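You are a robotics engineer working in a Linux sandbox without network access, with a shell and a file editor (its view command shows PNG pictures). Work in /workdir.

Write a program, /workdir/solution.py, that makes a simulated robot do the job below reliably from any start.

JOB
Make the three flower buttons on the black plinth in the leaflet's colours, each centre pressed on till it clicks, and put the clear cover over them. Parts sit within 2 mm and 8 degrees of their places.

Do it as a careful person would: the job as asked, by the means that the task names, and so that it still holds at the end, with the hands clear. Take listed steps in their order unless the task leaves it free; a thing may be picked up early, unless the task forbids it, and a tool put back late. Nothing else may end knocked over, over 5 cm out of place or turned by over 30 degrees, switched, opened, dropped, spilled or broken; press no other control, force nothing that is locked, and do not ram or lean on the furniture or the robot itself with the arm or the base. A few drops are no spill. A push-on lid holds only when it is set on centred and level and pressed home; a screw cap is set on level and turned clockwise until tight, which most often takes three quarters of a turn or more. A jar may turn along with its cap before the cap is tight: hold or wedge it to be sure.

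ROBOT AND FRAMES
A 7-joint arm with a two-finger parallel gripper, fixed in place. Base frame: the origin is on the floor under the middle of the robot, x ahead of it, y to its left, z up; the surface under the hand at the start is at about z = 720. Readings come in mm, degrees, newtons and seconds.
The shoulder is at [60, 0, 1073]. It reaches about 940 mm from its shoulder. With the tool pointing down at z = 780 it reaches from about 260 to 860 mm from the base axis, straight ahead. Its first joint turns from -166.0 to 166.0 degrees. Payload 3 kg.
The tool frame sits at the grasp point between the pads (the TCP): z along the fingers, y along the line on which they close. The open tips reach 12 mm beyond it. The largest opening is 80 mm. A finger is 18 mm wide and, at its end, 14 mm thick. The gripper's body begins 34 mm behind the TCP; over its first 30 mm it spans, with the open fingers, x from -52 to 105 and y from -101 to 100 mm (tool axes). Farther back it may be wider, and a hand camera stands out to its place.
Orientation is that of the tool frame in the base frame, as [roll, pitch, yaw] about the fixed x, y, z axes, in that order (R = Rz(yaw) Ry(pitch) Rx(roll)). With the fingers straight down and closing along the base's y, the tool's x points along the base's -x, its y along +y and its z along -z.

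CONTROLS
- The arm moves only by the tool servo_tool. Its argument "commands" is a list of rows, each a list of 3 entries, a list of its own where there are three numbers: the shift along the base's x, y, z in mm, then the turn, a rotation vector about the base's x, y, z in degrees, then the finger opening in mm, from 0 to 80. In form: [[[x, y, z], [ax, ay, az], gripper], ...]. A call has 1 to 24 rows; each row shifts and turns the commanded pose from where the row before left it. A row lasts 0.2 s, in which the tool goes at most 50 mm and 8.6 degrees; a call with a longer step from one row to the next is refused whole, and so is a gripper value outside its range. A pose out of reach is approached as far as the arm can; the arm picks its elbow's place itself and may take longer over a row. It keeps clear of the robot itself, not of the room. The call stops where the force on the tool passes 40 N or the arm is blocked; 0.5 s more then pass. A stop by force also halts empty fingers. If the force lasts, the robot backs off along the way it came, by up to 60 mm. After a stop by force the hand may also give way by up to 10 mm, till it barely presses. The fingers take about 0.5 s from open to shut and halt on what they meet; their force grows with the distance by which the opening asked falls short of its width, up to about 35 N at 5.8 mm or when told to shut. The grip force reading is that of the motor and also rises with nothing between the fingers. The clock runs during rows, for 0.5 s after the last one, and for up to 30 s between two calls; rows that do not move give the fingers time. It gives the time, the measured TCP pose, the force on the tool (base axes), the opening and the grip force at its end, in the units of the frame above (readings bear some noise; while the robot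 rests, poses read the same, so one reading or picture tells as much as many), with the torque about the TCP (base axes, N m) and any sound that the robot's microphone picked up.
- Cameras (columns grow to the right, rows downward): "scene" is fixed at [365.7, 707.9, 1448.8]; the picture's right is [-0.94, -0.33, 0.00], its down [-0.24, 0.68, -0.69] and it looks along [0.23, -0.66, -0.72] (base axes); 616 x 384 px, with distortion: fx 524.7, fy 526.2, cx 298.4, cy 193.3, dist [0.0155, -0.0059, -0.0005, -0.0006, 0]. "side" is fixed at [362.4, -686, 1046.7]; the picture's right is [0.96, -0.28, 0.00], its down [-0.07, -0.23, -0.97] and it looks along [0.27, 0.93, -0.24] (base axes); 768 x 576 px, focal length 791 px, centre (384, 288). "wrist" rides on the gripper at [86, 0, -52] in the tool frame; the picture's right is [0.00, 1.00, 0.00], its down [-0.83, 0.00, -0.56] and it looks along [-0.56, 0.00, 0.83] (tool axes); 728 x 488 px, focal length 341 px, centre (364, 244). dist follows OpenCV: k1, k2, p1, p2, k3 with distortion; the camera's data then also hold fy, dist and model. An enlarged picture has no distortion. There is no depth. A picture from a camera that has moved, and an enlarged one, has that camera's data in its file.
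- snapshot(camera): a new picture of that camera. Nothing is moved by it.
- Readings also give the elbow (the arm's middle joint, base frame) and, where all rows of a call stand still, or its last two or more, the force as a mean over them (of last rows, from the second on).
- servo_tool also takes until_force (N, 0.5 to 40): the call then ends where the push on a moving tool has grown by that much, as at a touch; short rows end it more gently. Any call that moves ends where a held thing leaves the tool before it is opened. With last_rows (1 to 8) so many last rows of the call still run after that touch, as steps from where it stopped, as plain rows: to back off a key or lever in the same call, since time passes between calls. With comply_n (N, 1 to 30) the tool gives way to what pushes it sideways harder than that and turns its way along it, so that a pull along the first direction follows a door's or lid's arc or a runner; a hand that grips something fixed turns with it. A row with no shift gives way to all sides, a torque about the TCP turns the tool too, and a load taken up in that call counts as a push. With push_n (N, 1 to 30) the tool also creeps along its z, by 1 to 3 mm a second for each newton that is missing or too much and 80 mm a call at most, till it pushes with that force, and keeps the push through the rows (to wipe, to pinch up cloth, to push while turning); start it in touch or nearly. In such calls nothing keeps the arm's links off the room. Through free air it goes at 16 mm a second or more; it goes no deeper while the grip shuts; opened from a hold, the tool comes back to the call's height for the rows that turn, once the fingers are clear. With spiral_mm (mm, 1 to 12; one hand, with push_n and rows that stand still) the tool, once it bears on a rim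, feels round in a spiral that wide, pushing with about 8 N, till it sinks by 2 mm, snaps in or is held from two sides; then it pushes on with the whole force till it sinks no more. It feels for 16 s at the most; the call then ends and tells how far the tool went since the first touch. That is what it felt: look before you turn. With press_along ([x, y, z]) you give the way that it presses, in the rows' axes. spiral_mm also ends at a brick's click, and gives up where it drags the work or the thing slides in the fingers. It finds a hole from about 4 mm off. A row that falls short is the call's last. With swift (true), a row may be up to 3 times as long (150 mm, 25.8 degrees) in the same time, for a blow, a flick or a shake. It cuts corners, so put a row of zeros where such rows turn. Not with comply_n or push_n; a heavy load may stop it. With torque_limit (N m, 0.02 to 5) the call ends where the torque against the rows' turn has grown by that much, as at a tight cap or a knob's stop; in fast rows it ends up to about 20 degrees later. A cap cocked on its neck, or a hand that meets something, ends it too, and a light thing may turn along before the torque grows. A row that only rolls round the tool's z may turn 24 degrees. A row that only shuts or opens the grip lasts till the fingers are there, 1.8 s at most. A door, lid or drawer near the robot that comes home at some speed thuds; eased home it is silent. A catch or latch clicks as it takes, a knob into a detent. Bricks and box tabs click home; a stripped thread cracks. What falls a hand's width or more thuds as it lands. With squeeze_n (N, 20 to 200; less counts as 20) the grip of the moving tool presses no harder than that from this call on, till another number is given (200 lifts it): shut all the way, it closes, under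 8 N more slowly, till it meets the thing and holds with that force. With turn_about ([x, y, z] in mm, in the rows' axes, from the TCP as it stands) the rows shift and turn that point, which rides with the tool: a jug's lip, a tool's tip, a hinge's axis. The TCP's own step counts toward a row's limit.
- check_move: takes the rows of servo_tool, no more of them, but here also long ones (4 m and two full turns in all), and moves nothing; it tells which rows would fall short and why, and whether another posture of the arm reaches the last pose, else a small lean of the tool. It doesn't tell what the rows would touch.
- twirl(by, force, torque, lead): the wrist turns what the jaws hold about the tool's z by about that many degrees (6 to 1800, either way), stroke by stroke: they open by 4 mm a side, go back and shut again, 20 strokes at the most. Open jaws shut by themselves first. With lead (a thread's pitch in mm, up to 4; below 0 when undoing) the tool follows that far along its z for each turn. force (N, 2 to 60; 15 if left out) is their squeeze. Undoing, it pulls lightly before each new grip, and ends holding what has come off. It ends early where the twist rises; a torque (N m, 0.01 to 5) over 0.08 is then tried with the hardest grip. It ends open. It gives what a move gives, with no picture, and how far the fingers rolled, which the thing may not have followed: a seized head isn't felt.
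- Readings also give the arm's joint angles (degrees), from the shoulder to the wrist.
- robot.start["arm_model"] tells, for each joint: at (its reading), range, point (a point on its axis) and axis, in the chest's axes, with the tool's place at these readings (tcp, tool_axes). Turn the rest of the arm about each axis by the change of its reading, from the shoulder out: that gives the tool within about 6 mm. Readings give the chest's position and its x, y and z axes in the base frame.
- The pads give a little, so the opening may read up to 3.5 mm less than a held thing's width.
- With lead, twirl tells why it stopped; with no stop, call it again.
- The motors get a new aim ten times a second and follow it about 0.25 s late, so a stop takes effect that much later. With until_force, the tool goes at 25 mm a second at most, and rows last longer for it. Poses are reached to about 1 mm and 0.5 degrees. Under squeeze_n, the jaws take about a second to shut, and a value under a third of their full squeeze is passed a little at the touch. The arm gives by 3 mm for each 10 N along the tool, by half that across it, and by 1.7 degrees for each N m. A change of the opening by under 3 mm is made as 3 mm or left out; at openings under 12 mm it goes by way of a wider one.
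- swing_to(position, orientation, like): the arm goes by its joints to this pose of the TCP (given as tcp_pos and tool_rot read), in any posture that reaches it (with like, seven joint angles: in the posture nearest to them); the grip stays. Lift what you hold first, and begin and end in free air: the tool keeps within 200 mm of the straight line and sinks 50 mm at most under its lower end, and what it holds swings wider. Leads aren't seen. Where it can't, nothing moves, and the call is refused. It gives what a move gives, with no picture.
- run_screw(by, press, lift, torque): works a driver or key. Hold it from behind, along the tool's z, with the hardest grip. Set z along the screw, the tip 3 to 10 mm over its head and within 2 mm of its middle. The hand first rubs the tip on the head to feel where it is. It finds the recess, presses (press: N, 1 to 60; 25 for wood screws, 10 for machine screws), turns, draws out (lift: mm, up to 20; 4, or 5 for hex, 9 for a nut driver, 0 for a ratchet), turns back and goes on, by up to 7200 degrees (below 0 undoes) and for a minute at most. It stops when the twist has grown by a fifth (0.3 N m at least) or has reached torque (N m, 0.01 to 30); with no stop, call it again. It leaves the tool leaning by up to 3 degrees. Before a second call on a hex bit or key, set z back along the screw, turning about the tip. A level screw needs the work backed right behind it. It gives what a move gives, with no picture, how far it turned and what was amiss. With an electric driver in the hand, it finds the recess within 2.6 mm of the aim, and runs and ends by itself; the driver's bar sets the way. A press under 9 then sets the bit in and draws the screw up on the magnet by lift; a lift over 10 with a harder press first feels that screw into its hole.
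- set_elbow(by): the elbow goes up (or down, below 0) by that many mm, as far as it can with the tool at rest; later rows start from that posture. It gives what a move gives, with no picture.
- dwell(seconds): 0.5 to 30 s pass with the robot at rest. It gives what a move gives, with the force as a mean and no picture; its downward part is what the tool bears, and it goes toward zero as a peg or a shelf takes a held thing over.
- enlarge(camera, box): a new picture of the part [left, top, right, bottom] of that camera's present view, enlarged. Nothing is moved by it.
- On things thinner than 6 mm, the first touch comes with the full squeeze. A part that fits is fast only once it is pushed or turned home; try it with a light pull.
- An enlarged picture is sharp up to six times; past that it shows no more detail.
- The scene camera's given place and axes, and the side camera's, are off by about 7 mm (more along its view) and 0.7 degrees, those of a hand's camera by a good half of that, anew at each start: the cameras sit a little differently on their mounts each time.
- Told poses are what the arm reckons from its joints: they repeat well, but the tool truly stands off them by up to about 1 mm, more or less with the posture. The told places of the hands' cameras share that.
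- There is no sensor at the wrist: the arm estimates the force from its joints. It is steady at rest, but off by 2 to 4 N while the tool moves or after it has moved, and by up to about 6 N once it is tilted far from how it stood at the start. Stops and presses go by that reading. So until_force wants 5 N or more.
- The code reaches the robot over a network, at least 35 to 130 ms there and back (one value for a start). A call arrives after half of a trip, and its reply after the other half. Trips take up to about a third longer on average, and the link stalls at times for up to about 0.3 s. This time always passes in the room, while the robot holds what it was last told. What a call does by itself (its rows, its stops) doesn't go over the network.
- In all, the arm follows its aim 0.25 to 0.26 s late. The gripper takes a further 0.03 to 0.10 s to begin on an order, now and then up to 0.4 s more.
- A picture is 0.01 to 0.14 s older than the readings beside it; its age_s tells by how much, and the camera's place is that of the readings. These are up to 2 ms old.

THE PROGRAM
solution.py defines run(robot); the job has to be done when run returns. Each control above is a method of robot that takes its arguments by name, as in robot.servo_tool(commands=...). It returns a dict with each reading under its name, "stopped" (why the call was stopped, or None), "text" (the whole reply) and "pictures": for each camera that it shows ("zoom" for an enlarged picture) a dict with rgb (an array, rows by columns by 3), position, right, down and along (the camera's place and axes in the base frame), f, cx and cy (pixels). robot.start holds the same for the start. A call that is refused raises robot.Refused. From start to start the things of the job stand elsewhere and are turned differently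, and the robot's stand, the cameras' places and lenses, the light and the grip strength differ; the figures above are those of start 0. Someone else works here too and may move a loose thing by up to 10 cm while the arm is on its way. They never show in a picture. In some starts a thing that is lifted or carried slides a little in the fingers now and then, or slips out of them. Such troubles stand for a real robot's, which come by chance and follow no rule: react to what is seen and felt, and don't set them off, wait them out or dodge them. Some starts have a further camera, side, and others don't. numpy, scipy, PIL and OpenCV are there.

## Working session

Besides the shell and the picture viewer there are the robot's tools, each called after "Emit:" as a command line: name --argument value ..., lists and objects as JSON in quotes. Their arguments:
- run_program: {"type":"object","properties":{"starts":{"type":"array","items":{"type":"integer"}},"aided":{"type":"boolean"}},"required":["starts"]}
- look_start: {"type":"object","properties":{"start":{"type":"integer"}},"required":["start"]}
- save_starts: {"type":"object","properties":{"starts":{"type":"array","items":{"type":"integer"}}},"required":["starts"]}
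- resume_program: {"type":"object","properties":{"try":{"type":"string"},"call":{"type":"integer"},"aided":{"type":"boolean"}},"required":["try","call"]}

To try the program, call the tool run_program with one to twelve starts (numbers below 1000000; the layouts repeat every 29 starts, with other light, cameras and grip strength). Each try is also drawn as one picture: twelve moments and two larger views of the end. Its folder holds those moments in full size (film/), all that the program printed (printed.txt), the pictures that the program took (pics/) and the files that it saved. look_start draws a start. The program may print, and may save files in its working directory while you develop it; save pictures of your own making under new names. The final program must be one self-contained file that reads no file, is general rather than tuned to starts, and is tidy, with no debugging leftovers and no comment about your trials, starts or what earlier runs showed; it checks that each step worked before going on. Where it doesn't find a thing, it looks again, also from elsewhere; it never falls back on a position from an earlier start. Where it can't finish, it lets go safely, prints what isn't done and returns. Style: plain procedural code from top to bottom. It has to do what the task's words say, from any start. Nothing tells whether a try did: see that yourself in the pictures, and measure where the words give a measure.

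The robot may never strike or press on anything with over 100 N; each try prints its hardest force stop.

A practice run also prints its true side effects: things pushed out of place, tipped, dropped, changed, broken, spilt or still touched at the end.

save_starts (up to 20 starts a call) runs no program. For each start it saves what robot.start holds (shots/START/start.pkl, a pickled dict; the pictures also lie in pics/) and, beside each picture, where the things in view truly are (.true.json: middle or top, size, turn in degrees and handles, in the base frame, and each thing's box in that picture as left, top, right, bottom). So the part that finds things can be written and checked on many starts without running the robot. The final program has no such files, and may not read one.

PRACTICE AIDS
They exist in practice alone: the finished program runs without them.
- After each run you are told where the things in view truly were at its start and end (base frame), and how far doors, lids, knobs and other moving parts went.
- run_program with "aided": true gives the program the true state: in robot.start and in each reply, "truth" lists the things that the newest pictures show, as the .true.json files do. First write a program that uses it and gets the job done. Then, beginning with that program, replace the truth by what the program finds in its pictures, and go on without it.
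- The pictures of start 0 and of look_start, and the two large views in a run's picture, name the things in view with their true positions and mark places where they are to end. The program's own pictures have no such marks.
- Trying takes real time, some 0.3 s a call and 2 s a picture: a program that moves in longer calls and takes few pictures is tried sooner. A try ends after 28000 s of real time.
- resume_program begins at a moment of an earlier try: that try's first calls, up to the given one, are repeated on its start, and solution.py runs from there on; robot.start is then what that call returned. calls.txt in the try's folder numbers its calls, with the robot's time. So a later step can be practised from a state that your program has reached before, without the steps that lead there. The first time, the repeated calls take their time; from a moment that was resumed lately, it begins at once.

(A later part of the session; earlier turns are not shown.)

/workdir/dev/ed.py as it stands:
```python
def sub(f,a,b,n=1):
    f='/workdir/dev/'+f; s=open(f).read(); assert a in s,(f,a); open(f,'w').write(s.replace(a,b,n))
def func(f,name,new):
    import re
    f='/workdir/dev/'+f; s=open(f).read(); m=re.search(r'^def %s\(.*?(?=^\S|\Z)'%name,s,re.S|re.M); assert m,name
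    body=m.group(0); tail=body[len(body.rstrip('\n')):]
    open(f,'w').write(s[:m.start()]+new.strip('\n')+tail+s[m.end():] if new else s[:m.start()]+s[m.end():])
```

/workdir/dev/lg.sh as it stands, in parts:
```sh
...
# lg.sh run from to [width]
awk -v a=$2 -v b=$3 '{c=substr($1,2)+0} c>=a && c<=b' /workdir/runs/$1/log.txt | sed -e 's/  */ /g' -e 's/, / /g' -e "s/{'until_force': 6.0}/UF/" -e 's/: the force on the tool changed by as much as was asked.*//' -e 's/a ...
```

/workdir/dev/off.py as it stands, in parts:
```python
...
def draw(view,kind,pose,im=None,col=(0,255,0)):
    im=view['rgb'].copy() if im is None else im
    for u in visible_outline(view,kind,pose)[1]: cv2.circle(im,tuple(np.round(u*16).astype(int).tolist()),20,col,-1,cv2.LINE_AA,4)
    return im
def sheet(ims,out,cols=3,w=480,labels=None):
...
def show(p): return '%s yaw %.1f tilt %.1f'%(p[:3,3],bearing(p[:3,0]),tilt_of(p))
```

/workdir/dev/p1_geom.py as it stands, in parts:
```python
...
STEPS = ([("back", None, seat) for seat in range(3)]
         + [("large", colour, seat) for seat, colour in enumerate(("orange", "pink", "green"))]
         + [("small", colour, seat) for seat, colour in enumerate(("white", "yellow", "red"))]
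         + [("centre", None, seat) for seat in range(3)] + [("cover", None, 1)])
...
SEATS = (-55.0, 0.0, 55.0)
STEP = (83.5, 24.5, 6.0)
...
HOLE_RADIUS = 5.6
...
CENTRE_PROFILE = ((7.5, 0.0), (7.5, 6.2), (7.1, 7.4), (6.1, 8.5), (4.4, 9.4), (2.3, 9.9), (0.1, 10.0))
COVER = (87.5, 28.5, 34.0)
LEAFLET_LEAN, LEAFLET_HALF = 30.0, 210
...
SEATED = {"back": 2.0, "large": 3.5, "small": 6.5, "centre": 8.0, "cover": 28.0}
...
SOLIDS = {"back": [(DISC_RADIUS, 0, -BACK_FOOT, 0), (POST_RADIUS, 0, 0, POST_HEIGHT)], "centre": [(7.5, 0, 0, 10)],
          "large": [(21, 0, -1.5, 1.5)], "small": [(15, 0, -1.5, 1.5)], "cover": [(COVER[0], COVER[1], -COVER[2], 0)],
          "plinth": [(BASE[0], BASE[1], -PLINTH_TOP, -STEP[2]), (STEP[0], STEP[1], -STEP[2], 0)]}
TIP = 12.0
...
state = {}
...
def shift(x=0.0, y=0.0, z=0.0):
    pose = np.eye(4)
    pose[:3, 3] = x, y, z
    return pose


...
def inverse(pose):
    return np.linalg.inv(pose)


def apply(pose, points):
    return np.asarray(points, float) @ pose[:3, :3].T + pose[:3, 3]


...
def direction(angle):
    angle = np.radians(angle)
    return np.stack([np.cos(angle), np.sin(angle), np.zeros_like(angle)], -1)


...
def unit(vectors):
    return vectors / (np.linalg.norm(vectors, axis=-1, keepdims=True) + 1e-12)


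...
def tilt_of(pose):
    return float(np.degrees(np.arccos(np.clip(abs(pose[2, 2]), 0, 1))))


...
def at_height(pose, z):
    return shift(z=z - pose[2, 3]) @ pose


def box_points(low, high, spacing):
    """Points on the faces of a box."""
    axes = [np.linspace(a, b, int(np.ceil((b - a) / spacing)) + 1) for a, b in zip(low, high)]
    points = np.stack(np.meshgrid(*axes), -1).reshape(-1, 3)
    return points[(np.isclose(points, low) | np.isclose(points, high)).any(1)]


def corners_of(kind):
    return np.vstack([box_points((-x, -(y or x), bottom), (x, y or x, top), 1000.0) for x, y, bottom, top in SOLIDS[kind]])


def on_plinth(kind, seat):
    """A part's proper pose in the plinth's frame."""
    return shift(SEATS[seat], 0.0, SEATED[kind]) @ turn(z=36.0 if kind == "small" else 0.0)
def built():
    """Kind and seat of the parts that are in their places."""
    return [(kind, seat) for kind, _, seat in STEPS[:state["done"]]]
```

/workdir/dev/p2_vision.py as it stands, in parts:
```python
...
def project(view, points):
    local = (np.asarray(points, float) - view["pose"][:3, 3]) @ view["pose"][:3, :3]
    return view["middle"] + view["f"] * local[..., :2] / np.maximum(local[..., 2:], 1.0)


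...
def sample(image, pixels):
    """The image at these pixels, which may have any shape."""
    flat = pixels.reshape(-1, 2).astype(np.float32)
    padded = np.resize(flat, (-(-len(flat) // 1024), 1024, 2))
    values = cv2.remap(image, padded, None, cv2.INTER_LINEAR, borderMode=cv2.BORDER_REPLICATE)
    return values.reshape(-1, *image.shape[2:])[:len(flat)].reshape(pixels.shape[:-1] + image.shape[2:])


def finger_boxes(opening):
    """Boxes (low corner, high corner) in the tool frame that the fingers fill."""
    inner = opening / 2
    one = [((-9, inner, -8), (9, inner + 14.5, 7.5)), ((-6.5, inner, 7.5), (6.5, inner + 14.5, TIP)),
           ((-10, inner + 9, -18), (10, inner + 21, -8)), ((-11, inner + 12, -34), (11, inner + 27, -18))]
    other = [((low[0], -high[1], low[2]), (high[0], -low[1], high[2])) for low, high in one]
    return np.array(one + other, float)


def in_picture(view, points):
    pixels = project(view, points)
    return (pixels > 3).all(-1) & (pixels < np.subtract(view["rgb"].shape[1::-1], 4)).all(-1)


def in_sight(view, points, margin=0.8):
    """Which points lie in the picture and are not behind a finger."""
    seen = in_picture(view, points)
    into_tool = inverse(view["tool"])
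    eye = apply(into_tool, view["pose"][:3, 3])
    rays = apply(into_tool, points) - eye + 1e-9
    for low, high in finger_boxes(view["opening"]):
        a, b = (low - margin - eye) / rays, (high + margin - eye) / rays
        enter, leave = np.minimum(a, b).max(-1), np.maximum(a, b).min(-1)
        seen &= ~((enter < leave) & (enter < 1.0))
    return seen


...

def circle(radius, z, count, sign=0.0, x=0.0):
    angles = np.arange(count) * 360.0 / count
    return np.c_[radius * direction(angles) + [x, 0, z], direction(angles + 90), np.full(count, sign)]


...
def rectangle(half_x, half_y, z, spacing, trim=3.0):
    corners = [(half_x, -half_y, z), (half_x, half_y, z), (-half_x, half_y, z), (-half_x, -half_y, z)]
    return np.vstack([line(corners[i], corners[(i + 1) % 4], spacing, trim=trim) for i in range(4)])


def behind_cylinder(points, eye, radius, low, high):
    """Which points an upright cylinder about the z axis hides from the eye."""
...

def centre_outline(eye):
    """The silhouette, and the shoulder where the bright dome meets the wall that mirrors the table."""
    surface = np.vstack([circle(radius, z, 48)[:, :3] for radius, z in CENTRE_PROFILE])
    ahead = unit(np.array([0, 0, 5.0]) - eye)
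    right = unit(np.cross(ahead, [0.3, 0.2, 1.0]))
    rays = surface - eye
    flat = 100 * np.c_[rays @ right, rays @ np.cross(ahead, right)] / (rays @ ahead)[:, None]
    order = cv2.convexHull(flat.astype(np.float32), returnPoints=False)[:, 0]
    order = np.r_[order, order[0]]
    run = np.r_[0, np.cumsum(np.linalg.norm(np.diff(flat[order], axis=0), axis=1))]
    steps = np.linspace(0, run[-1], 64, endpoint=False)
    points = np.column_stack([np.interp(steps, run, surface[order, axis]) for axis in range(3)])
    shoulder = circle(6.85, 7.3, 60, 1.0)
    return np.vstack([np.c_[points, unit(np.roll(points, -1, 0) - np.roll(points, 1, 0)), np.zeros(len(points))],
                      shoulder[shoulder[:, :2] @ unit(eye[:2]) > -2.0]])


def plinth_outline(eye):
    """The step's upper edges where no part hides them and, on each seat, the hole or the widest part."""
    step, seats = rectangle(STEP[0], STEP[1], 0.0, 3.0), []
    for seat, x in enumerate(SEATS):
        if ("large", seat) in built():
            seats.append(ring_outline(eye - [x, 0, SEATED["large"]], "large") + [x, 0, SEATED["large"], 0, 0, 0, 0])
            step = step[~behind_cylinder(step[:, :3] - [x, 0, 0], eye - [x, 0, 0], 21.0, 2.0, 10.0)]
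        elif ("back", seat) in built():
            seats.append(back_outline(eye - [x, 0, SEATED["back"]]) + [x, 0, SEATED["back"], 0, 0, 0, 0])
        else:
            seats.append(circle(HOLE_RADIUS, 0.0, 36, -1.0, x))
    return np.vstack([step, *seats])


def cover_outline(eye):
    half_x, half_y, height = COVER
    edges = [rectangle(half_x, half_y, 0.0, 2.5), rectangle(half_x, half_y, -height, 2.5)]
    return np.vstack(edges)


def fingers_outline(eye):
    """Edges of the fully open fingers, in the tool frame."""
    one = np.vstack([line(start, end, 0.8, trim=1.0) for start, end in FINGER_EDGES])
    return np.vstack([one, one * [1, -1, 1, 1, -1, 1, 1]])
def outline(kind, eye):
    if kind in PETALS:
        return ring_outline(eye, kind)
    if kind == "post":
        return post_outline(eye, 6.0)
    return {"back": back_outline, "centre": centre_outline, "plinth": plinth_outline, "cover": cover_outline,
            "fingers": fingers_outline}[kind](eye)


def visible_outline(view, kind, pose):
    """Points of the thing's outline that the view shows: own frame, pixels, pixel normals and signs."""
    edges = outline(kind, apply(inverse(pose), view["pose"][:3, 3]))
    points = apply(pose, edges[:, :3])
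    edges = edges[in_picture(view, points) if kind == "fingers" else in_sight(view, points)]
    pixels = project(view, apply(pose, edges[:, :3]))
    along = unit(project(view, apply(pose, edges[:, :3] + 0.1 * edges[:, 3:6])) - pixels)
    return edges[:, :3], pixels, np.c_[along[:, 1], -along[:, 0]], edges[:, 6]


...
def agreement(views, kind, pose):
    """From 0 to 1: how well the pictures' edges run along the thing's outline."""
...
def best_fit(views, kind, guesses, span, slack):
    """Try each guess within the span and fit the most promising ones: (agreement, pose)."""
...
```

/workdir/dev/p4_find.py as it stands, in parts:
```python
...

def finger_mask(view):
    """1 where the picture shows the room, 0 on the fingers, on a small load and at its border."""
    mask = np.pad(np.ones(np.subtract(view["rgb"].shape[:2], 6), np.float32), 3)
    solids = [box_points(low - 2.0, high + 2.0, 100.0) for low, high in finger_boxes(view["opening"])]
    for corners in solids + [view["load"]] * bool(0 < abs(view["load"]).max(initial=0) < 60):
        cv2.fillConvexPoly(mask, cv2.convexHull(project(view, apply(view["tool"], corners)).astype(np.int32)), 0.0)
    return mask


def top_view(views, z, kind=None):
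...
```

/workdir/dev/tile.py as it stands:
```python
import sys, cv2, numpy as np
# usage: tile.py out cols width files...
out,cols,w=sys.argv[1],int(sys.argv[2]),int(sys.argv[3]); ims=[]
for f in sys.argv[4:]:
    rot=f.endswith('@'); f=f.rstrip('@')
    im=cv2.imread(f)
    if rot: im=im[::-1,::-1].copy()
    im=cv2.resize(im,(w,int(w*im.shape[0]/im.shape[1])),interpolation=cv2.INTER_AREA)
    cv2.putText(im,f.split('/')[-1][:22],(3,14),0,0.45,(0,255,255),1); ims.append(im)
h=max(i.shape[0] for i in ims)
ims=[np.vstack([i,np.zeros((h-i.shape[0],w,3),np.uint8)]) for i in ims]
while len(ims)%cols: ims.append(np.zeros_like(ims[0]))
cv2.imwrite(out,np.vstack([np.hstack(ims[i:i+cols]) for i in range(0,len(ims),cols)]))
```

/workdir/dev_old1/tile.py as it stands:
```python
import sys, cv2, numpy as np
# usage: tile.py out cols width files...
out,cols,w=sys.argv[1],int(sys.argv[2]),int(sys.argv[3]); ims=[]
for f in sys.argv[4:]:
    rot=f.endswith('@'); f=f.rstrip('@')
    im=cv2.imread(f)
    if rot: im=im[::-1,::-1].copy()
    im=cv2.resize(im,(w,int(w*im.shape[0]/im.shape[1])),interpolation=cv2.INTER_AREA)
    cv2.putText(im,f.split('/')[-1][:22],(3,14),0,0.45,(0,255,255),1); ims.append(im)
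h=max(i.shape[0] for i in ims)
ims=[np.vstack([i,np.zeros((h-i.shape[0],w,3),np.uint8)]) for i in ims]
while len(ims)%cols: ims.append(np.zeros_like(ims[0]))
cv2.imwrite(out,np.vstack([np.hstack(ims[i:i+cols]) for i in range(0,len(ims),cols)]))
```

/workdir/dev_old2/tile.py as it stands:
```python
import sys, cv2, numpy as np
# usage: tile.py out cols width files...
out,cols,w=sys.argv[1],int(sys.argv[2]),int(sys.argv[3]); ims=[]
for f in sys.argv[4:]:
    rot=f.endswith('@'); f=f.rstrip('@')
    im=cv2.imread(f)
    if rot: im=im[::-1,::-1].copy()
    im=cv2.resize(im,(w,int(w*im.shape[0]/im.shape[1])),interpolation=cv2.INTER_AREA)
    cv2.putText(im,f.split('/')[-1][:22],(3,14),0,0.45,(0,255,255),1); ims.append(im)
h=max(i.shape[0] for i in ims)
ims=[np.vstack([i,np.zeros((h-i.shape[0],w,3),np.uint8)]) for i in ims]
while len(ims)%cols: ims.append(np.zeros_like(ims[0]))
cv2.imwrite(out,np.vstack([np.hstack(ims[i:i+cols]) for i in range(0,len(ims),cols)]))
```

```bash
cd /workdir/dev
python3 - <<'E'
exec(open('ed.py').read())
func('p1_geom.py','corners_of','''
def corners_of(kind):
    """Points that enclose a thing, in its own frame."""
    return np.vstack([box_points((-x, -y, bottom), (x, y, top), 1000.0) if y else x * direction(np.arange(0.0, 360.0, 30.0)) + [0, 0, z]
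                      for x, y, bottom, top in SOLIDS[kind] for z in (bottom, top)])
''')
func('p2_vision.py','finger_boxes','''
def finger_boxes(opening):
    """Boxes (low corner, high corner) in the tool frame that the fingers fill."""
    inner = opening / 2
    one = [((-9, inner, -8), (9, inner + 14.5, TIP)), ((-10, inner + 9, -18), (10, inner + 21, -8)),
           ((-11, inner + 12, -34), (11, inner + 27, -18))]
    other = [((low[0], -high[1], low[2]), (high[0], -low[1], high[2])) for low, high in one]
    return np.array(one + other, float)


def screens(view, with_load):
    """The boxes in the tool frame that hide the room: the fingers and, if asked for, a load other than the clear cover."""
    load = view["load"]
    opaque = with_load and 0.0 < abs(load).max(initial=0.0) < 60.0
    return list(finger_boxes(view["opening"])) + ([(load.min(0), load.max(0))] if opaque else [])
''')
func('p2_vision.py','in_sight','''
def in_sight(view, points, with_load=True):
    """Which points lie in the picture and are not behind a finger or the load."""
    seen = in_picture(view, points)
    into_tool = inverse(view["tool"])
    eye = apply(into_tool, view["pose"][:3, 3])
    rays = apply(into_tool, points) - eye + 1e-9
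    for low, high in screens(view, with_load):
        a, b = (low - 0.3 - eye) / rays, (high + 0.3 - eye) / rays
        enter, leave = np.minimum(a, b).max(-1), np.maximum(a, b).min(-1)
        seen &= ~((enter < leave) & (enter < 1.0))
    return seen
''')
sub('p2_vision.py','else in_sight(view, points)]','else in_sight(view, points, kind in ("plinth", "seats"))]')
func('p2_vision.py','plinth_outline','''
def seats_outline(eye):
    """On each seat the hole or the widest part."""
    edges = []
    for seat, x in enumerate(SEATS):
        kind = next((kind for kind in ("large", "back") if (kind, seat) in built()), None)
        origin = np.array([x, 0, SEATED.get(kind, 0.0)])
        edges.append((outline(kind, eye - origin) if kind else circle(HOLE_RADIUS, 0.0, 36, -1.0)) + np.r_[origin, 0, 0, 0, 0])
    return np.vstack(edges)


def plinth_outline(eye):
    """The seats, and the step's upper edges where no part hides them."""
    step = rectangle(STEP[0], STEP[1], 0.0, 3.0)
    for seat, x in enumerate(SEATS):
        if ("large", seat) in built():
            step = step[~behind_cylinder(step[:, :3] - [x, 0, 0], eye - [x, 0, 0], 21.0, 2.0, 10.0)]
    return np.vstack([step, seats_outline(eye)])
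''')
sub('p2_vision.py','"plinth": plinth_outline, "cover": cover_outline,\n            "fingers"','"plinth": plinth_outline, "seats": seats_outline,\n            "cover": cover_outline, "fingers"')
sub('p2_vision.py','def circle(radius, z, count, sign=0.0, x=0.0):','def circle(radius, z, count, sign=0.0):')
sub('p2_vision.py','radius * direction(angles) + [x, 0, z], direction(angles + 90)','radius * direction(angles) + [0, 0, z], direction(angles + 90)')
func('p4_find.py','finger_mask','''
def finger_mask(view):
    """1 where the picture shows the room, 0 on the fingers, on the load and at its border."""
    mask = np.pad(np.ones(np.subtract(view["rgb"].shape[:2], 6), np.float32), 3)
    for low, high in screens(view, True):
        corners = apply(view["tool"], box_points(low - 2.0, high + 2.0, 100.0))
        cv2.fillConvexPoly(mask, cv2.convexHull(project(view, corners).astype(np.int32)), 0.0)
    return mask
''')
E
cat > ev1.py <<'E'
# re-score logged plinth fits offline
exec(open('off.py').read())
def run_views(d):
    L=pickle.load(open(d+'/log.pkl','rb')); files=sorted(glob.glob(d+'/pics/*.png')); files=[f for f in files if 'zoom' in f or 'wrist' in f]
    by={}
    for f in files:
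        j=json.load(open(f[:-4]+'.json')); by.setdefault(tuple(np.round(j['position'],1))+(round(j['f']),round(j['cx'])),f)
    def get(n):
        v=dict(L['views'][n]); f=by[tuple(np.round(v['told'][:3,3],1))+(round(v['f']),round(v['middle'][0]+.5))]
        v['rgb']=cv2.imread(f)[:,:,::-1].copy(); v['file']=f; state['done']=v['done']; return v
    return L,get
if __name__=='__main__':
  R={}
  for d in sorted(glob.glob('/workdir/runs/026*'))+['/workdir/runs/025_start0']:
    L,get=run_views(d); k=0
    for who,kind,sc,pose,ns in L['fits']:
        if who=='see_seat' and kind=='plinth':
            try: v=get(ns[0])
            except KeyError: continue
            k+=1
            if k>20: break
            R.setdefault(STEPS[v['done']][0],[]).append((sc,agreement([v],'plinth',pose),agreement([v],'seats',pose),len(visible_outline(v,'seats',pose)[0]),max(agreement([v],'seats',best_fit([v],'plinth',[pose@shift(*s)],3.0,(2,2,.4,.1,.1,1))[1]) for s in ((20,12,0),(-14,-20,0),(8,-30,0)))))
  for k,a in R.items():
    a=np.array(a); print(k,len(a),'min',a.min(0),'p10',np.percentile(a,10,axis=0),'max wrong %.2f'%a[:,4].max())
E
python3 ev1.py
```

```text
back 37 min [ 0.13  0.12  0.16 23.    0.03] p10 [ 0.59  0.59  0.65 73.8   0.07] max wrong 0.28
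large 29 min [  0.44   0.45   0.5  114.     0.05] p10 [  0.47   0.59   0.59 122.6    0.06] max wrong 0.20
small 24 min [ 0.53  0.62  0.69 79.   -0.02] p10 [  0.59   0.65   0.77 101.3    0.02] max wrong 0.13
centre 20 min [  0.5    0.58   0.6  105.     0.04] p10 [  0.6    0.62   0.67 135.9    0.07] max wrong 0.14
cover 11 min [  0.37   0.37   0.49 255.     0.  ] p10 [  0.37   0.37   0.5  255.     0.03] max wrong 0.13
```

```bash
cd /workdir/dev; for r in 026_start31 026_start32 026_start34; do grep -B7 'INSERT centre' ../runs/$r/log.txt | grep -A7 "until_force': 6.0} g0" | sed -e 's/  */ /g' -e 's/, / /g' -e "s/{'until_force': 6.0}/UF/" -e 's/: the force on the tool changed.*//' -e 's/!! stops so far.*at 40 N//' -e 's/servo /s/' -e 's/\[-\?1[78][0-9.]* [^]]*\]//' | grep -v '^--' | cut -c1-100; done | head -44
```

```text
[252 330s] s4 UF g0 [703.6 126.1 770.8]  F [0.2 0.0 5.0] o 13.7
[253 331s] s1 g0 [703.6 126.0 770.7]  F [0.4 0.4 7.1] o 13.7
[254 332s] s1 g0 [703.5 126.0 769.7]  F [-0.1 1.0 7.2] o 13.7 !! heard: snap
[255 332s] s1 g0 [704.0 126.2 769.6]  F [-0.8 -0.4 10.5] o 13.7
[256 333s] s1 g0 [704.1 126.2 769.6]  F [-1.3 -0.5 12.1] o 13.7
[256 333s] INSERT centre True off [1.02 0.55 0.35] F [-1.3 -0.5 12.1]
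[272 350s] s2 g0 [760.7 123.4 777.6]  F [0.5 -1.9 0.0] o 13.7
[273 352s] s5 UF g0 [760.9 122.9 771.1]  F [-0.1 0.1 1.8] o 13.7 !! stopped in row 5
[274 353s] s1 g0 [761.0 123.0 770.9]  F [-0.9 -0.1 4.5] o 13.7
[275 354s] s1 g0 [761.1 123.0 770.8]  F [-1.9 -0.2 6.5] o 13.7
[276 354s] s1 g0 [761.3 123.0 770.7]  F [-2.7 -0.5 8.4] o 13.7
[277 355s] s1 g0 [760.9 123.1 769.6]  F [-4.0 -1.5 11.0] o 13.7 !! heard: snap
[278 356s] s1 g0 [761.0 123.1 769.6]  F [-4.8 -2.0 12.9] o 13.7
[278 356s] INSERT centre True off [ 0.22 -0.24 0.65] F [-4.8 -2. 12.9]
[298 378s] s4 UF g0 [816.2 120.4 771.4]  F [-1.7 -1.9 2.2] o 13.7
[299 378s] s1 g0 [816.6 120.4 771.2]  F [-2.6 -2.2 4.3] o 13.7
[300 379s] s1 g0 [816.4 120.3 770.2]  F [-3.5 -1.4 5.7] o 13.7 !! heard: snap
[301 380s] s1 g0 [816.6 120.4 770.2]  F [-5.2 -3.1 7.5] o 13.7
[302 381s] s1 g0 [816.6 120.4 770.1]  F [-4.2 -2.4 10.2] o 13.7
[303 381s] s1 g0 [816.6 120.4 770.1]  F [-5.1 -2.6 11.9] o 13.7
[304 382s] s1 g0 [816.9 120.4 770.1]  F [-6.7 -2.8 15.3] o 13.7
[304 382s] INSERT centre True off [1.35 0. 1.26] F [-6.7 -2.8 15.3]
[274 354s] s4 UF g0 [672.4 111.8 776.0]  F [0.6 0.9 1.9] o 13.5  !! stopped in row 4
[274 354s] INSERT centre False off [0.5 0.56 5.98] F [0.6 0.9 1.9]
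[285 367s] s1 g0 [670.0 110.6 771.1]  F [-1.8 -1.4 9.1] o 13.5 
[286 368s] s1 g0 [670.2 110.6 771.1]  F [-2.7 -1.8 10.9] o 13.5 
[287 368s] s1 g0 [670.5 110.3 771.1]  F [-4.6 -2.5 15.1] o 13.5 
[288 369s] s1 g0 [670.6 110.3 771.1]  F [-2.4 -3.0 16.3] o 13.5 
[289 370s] s1 g0 [670.7 110.3 771.1]  F [-4.1 -3.3 20.6] o 13.5 
[310 392s] s4 UF g0 [667.8 55.3 769.5]  F [0.1 0.3 4.2] o 13.5 
[311 393s] s1 g0 [667.9 55.3 769.4]  F [-0.6 -0.1 6.5] o 13.5 
[312 394s] s1 g0 [667.9 55.3 768.3]  F [-2.1 -0.9 10.1] o 13.5 !! heard: snap 
[313 395s] s1 g0 [668.0 55.3 768.3]  F [-0.6 1.1 9.7] o 13.5 
[314 395s] s1 g0 [668.0 55.3 768.3]  F [-1.6 0.8 13.2] o 13.5 
[314 395s] INSERT centre True off [ 0.32 -0.21 -0.29] F [-1.6 0.8 13.2]
[294 349s] s4 UF g0 [698.8 0.6 772.4]  F [-1.1 -0.1 -1.0] o 14.0 !! stopped in row 4
[294 349s] INSERT centre False off [ 0.15 -0.01 4.53] F [-1.1 -0.1 -1. ]
[307 361s] s1 g0 [699.0 0.8 769.2]  F [-1.3 0.0 7.4] o 14.0
[308 362s] s1 g0 [699.1 0.7 769.1]  F [-3.2 -0.1 11.2] o 14.0
[309 362s] s1 g0 [699.2 0.7 769.1]  F [-4.4 -0.1 13.4] o 14.0
[310 363s] s1 g0 [699.2 0.6 769.0]  F [-5.4 -0.1 15.6] o 14.0
[311 364s] s1 g0 [699.5 0.5 768.7]  F [-6.7 -0.1 19.1] o 14.0
```

```bash
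cd /workdir/dev; grep -h 'sits_right cover\|INSERT cover\|PLACE cover\|see_held cover' ../runs/026_start3[1-4]/log.txt ../runs/025*/log.txt | sed -e 's/  */ /g' -e 's/| tool.*//' | cut -c1-120;  python3 tile.py m.png 2 760 $(ls ../runs/026_start33/fit_*cover.jpg | tail -7 | head -4)
```

```text
[434 655s] PLACE cover None 1 False in plinth [-234.32 14.18 3.65] yaw 90.7 tilt 1.1
[489 778s] agree see_held cover 0.48 [-12.8 0.34 2.1 ] yaw 179.9 tilt 0.5 
[492 783s] INSERT cover True off [ 0.1 -0.25 -0.63] F [ 0.4 -1.1 -0.7]
[495 786s] agree sits_right cover 0.43 [760.6 122.74 775.42] yaw -3.1 tilt 1.0 
[495 786s] PLACE cover None 1 True in plinth [-0.27 -1.39 28.17] yaw 0.8 tilt 0.9
[328 413s] agree see_held cover 0.59 [-10.55 -0.07 2.72] yaw -180.0 tilt 0.1 
[332 418s] INSERT cover True off [ 0.54 -0.33 -0.22] F [1.3 0.7 1. ]
[335 421s] agree sits_right cover 0.45 [670.02 109.54 776.13] yaw -90.9 tilt 0.6 
[335 421s] PLACE cover None 1 True in plinth [ 0.41 1.04 28.64] yaw 0.1 tilt 0.7
[324 397s] agree see_held cover 0.56 [-11.54 0.25 2.19] yaw 179.7 tilt 0.6 
[328 402s] INSERT cover True off [-0.2 0.07 -0.08] F [ 0.8 -1. -0.6]
[331 405s] agree sits_right cover 0.55 [694.3 6.7 775.49] yaw -90.3 tilt 0.5 
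[331 405s] PLACE cover None 1 False in plinth [ 2.59 -0.12 27.53] yaw -0.3 tilt 0.3
[343 421s] agree see_held cover 0.42 [-11.51 -0.68 2.23] yaw 0.2 tilt 0.5 
[348 426s] INSERT cover True off [ 0.41 -0.17 -0.26] F [ 1.3 -1.6 0.3]
[351 429s] agree sits_right cover 0.53 [694.21 6.53 775.66] yaw -90.7 tilt 0.5 
[351 429s] PLACE cover None 1 False in plinth [ 2.76 -0.2 27.69] yaw -0.7 tilt 0.3
[367 449s] agree see_held cover 0.56 [-12.03 0.27 2.97] yaw -0.2 tilt 0.9 
[371 454s] INSERT cover True off [-0.08 0.32 -0.65] F [ 2. -2.3 0.8]
[374 457s] agree sits_right cover 0.43 [695.31 9.56 776.15] yaw -90.7 tilt 0.5 
[374 457s] PLACE cover None 1 True in plinth [-0.27 0.89 28.17] yaw -0.6 tilt 0.3
[340 399s] agree see_held cover 0.30 [-13.71 -2.75 2.85] yaw -179.9 tilt 0.6 
[346 406s] INSERT cover True off [ 0.82 -0.27 0.8 ] F [ 4.8 -0.9 1.3]
[349 409s] agree sits_right cover 0.57 [699.14 54.8 774.04] yaw -90.8 tilt 0.4 
[349 409s] PLACE cover None 1 False in plinth [ 1.47 0.57 27.46] yaw 0.0 tilt 0.2
[362 425s] agree see_held cover 0.38 [-11.02 0.23 2.01] yaw -0.1 tilt 0.6 
[369 433s] INSERT cover True off [-0.29 -0.43 0.66] F [ 1. 0. -0.5]
[372 436s] agree sits_right cover 0.47 [700.99 56.76 774.92] yaw -91.4 tilt 0.9 
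[372 436s] PLACE cover None 1 True in plinth [-0.53 2.39 28.32] yaw -0.5 tilt 1.0
[321 431s] PLACE cover None 1 False in plinth [210.25 -52.33 6.37] yaw 94.4 tilt 0.9
[348 479s] agree see_held cover 0.52 [-12.87 0.15 2.92] yaw -179.9 tilt 2.2 
[351 483s] INSERT cover True off [ 1. -0.58 0.83] F [ 2. -0.9 1.1]
[354 486s] agree sits_right cover 0.47 [543.43 161.06 776.15] yaw 0.3 tilt 0.8 
[354 486s] PLACE cover None 1 True in plinth [-0.07 -1.06 28.35] yaw 0.2 tilt 0.5
```

View /workdir/dev/m.png

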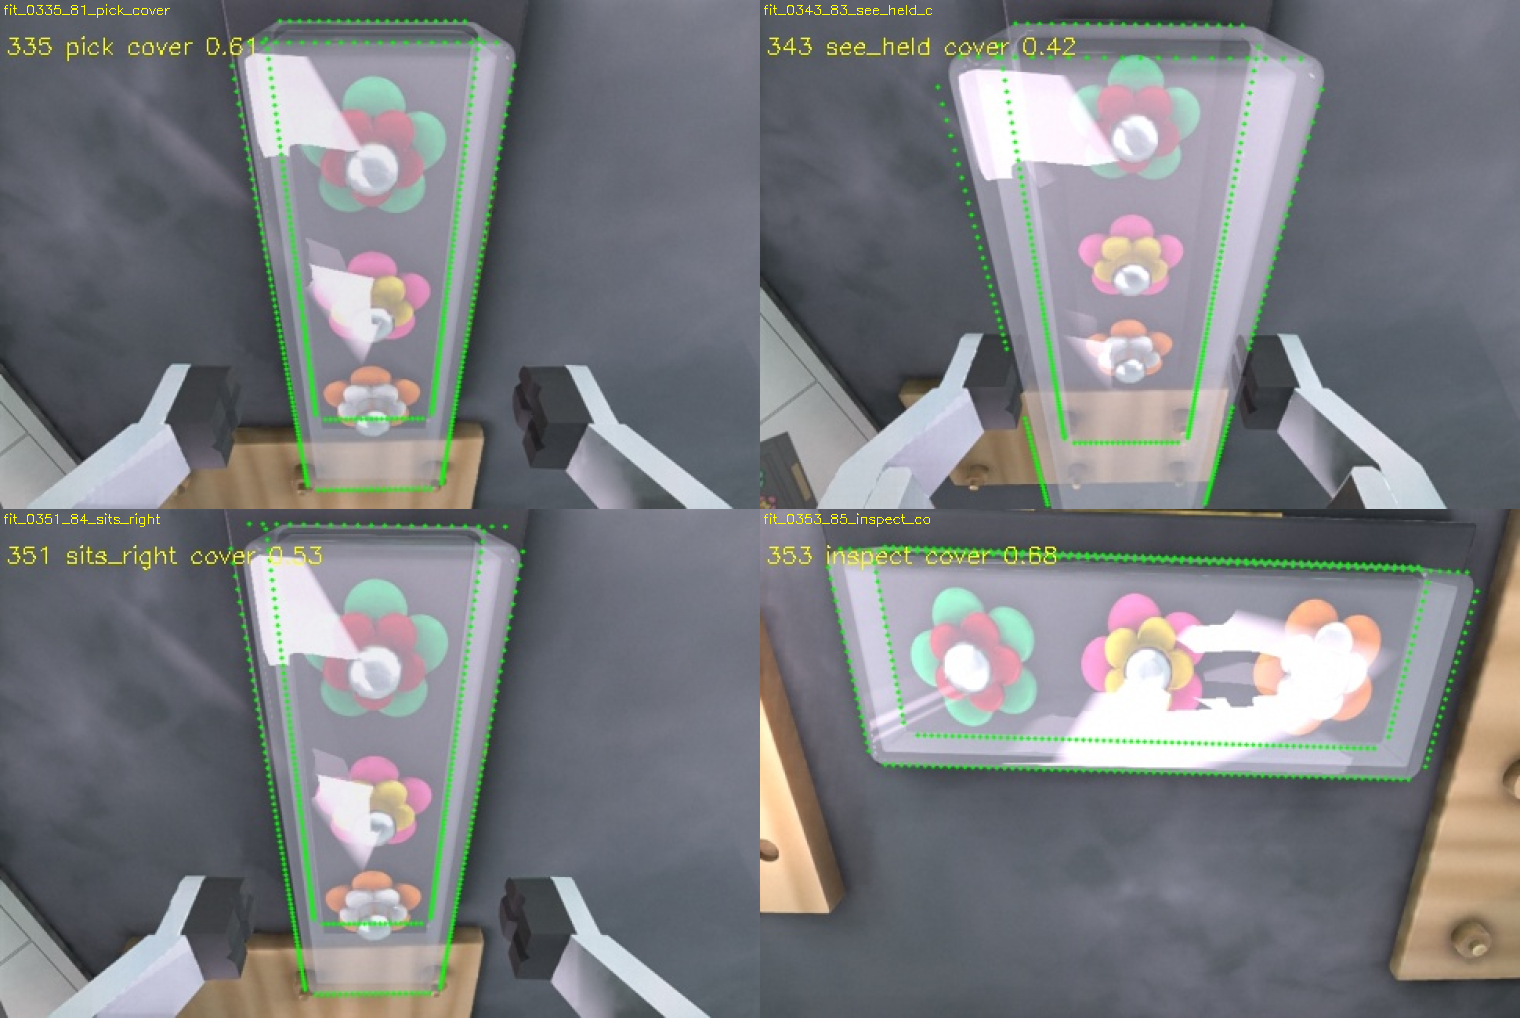

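```bash
cd /workdir/dev; cat > t2.py <<'E'
exec(open('ev1.py').read().split("if __name__")[0])
ims=[];labels=[]
for r in ('026_start32','026_start31','026_start34'):
    L,get=run_views('/workdir/runs/'+r)
    who,kind,sc,pose,ns=[f for f in L['fits'] if f[0]=='pick' and f[1]=='cover'][0]
    v=get(ns[-1]); 
    u=project(v,apply(pose,[[0,28.5,-17]]))[0]
    eye=apply(inverse(pose),v['pose'][:3,3]); print(r,'eye',eye,show(pose),v['rgb'].shape,v['f'])
    im=v['rgb']; ims.append(im); labels.append(r)
    for x in (np.sign(eye[0])*75,):
        pass
sheet(ims,'m.png',2,728,labels)
E
python3 t2.py
```

```text
026_start32 eye [-97.92   1.16  86.48] [806.26  85.93 753.17] yaw 84.6 tilt 0.1 (488, 728, 3) 390.8
026_start31 eye [-98.81   0.53  86.72] [583.57 148.25 752.82] yaw 87.3 tilt 0.7 (488, 728, 3) 393.3
026_start34 eye [-96.04  -1.36  85.63] [801.56  30.21 754.9 ] yaw 88.3 tilt 0.4 (488, 728, 3) 387.8
```

View /workdir/dev/m.png

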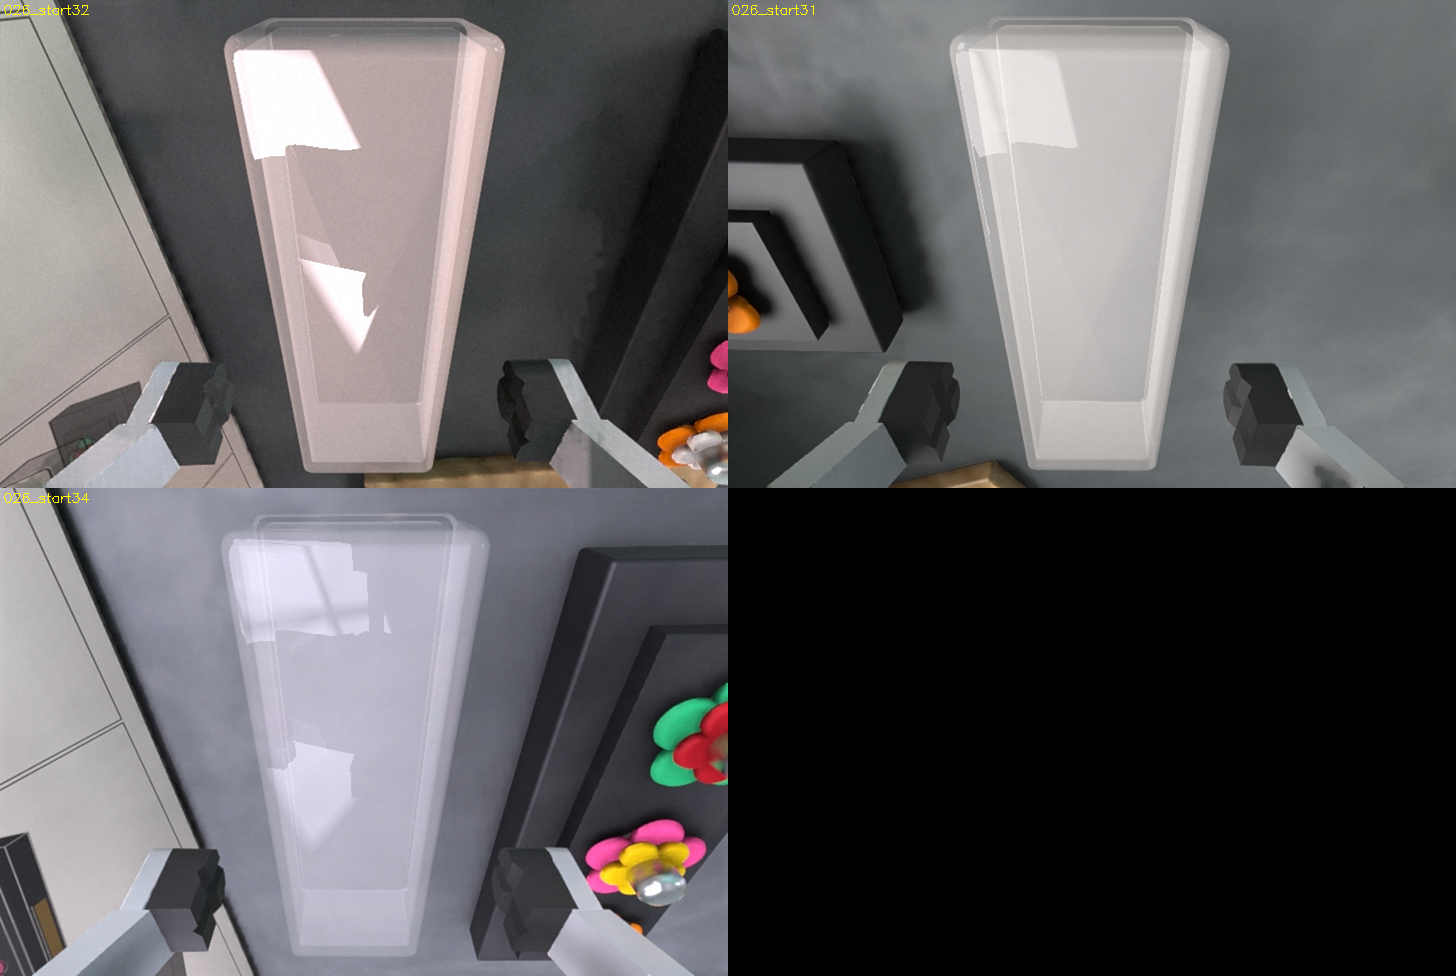

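```bash
cd /workdir/dev; python3 - <<'E'
exec(open('ed.py').read())
func('p2_vision.py','centre_outline','''
def silhouette(surface, eye, count, sign=0.0):
    """The outline of the convex body that these points span."""
    ahead = unit(surface.mean(0) - eye)
    right = unit(np.cross(ahead, [0.3, 0.2, 1.0]))
    rays = surface - eye
    flat = 100 * np.c_[rays @ right, rays @ np.cross(ahead, right)] / (rays @ ahead)[:, None]
    order = cv2.convexHull(flat.astype(np.float32), clockwise=True, returnPoints=False)[:, 0]
    corners = surface[np.r_[order, order[0]]]
    run = np.r_[0, np.cumsum(np.linalg.norm(np.diff(corners, axis=0), axis=1))]
    steps = np.linspace(0, run[-1], count, endpoint=False)
    points, before, after = (np.column_stack([np.interp((steps + by) % run[-1], run, axis) for axis in corners.T]) for by in (0, -0.7, 0.7))
    return np.c_[points, unit(after - before), np.full(count, sign)]


def centre_outline(eye):
    """The silhouette, and the shoulder where the bright dome meets the wall that mirrors the table."""
    surface = np.vstack([circle(radius, z, 48)[:, :3] for radius, z in CENTRE_PROFILE])
    shoulder = circle(6.85, 7.3, 60, 1.0)
    return np.vstack([silhouette(surface, eye, 64), shoulder[shoulder[:, :2] @ unit(eye[:2]) > -2.0]])
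''')
func('p2_vision.py','cover_outline','''
def cover_outline(eye):
    """The rounded box, which is lighter than what lies behind it, and the inner edge of its rim."""
    half_x, half_y, height = COVER
    rings = [(ROUNDING * np.cos(angle), ROUNDING * (np.sin(angle) - 1.0)) for angle in np.linspace(0, np.pi / 2, 5)] + [(ROUNDING, -height)]
    corner = np.vstack([radius * direction(np.linspace(0, 90, 5)) + [half_x - ROUNDING, half_y - ROUNDING, z] for radius, z in rings])
    surface = np.vstack([corner * [x, y, 1] for x in (1, -1) for y in (1, -1)])
    return np.vstack([silhouette(surface, eye, 200, 1.0), rectangle(half_x - WALL, half_y - WALL, -height, 5.0)])
''')
sub('p1_geom.py','COVER = (87.5, 28.5, 34.0)','COVER, ROUNDING, WALL = (87.5, 28.5, 34.0), 3.0, 2.5')
E
cat > t2.py <<'E'
exec(open('ev1.py').read().split("if __name__")[0])
S=[]
for r in ('026_start32','026_start31','026_start34','026_start33','026_start35','025_start0'):
    L,get=run_views('/workdir/runs/'+r)
    for who in ('pick','inspect'):
        f=[f for f in L['fits'] if f[0]==who and f[1]=='cover'][0]
        S.append((get(f[4][-1]),at_height(f[3],754)))
v,p=S[0]; pts,pix,nor,sg=visible_outline(v,'cover',p); g=v['rgb'].sum(2).astype(np.float32)
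print('polarity',np.mean((sample(g,pix+8*nor)-sample(g,pix-8*nor))[sg>0]))
for ROUNDING,WALL in ((2,2.5),(3,2.5),(4,2.5),(5,2.5),(3,1.5),(3,2),(3,3),(4,2),(4,3)):
    R=[]
    for v,p in S:
        sc,q=best_fit([v],'cover',[p],2.0,(3,3,3,1,1,3)); R.append((sc,q[2,3]-754,tilt_of(q)))
    R=np.array(R); print(ROUNDING,WALL,R.mean(0),R.std(0),R[:,0].min().round(2))
E
python3 t2.py
```

```text
polarity 264.63437
2 2.5 [0.76 0.03 0.45] [0.08 0.61 0.28] 0.59
3 2.5 [0.77 0.86 0.73] [0.07 0.63 0.33] 0.62
4 2.5 [0.75 1.61 0.7 ] [0.06 0.61 0.35] 0.62
5 2.5 [0.69 1.16 0.53] [0.08 1.14 0.3 ] 0.56
3 1.5 [0.75 0.89 1.04] [0.06 0.64 0.89] 0.63
3 2 [0.77 0.93 1.01] [0.08 0.64 0.8 ] 0.54
3 3 [0.8  0.83 0.28] [0.1  0.58 0.1 ] 0.56
4 2 [0.77 1.75 1.11] [0.05 0.67 0.82] 0.68
4 3 [0.78 1.53 0.6 ] [0.06 0.57 0.23] 0.66
```

```bash
cd /workdir/dev; sed -i 's/^for ROUNDING,WALL in .*/for ROUNDING,WALL in ((1.5,3),(2,2.8),(2,3),(2,3.3),(2,3.6),(2.5,3),(2.5,3.3),(3,3.3),(3,3.6)):/' t2.py; cat >> t2.py <<'E'
ROUNDING,WALL=2.5,3
ims=[draw(v,'cover',best_fit([v],'cover',[p],2.0,(3,3,3,1,1,3))[1]) for v,p in S[:4]]
sheet(ims,'m.png',2,728)
E
python3 t2.py
```

```text
polarity 264.63437
1.5 3 [ 0.77 -0.28  0.36] [0.11 0.55 0.2 ] 0.52
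2 2.8 [0.77 0.05 0.19] [0.1  0.61 0.1 ] 0.55
2 3 [0.78 0.08 0.26] [0.1  0.63 0.18] 0.53
2 3.3 [0.75 0.06 0.47] [0.1  0.63 0.36] 0.52
2 3.6 [0.71 0.08 0.7 ] [0.09 0.64 0.55] 0.51
2.5 3 [0.79 0.48 0.21] [0.1  0.62 0.13] 0.55
2.5 3.3 [0.76 0.48 0.4 ] [0.1  0.63 0.29] 0.53
3 3.3 [0.78 0.91 0.42] [0.1  0.64 0.21] 0.54
3 3.6 [0.75 0.91 0.57] [0.07 0.64 0.28] 0.59
```

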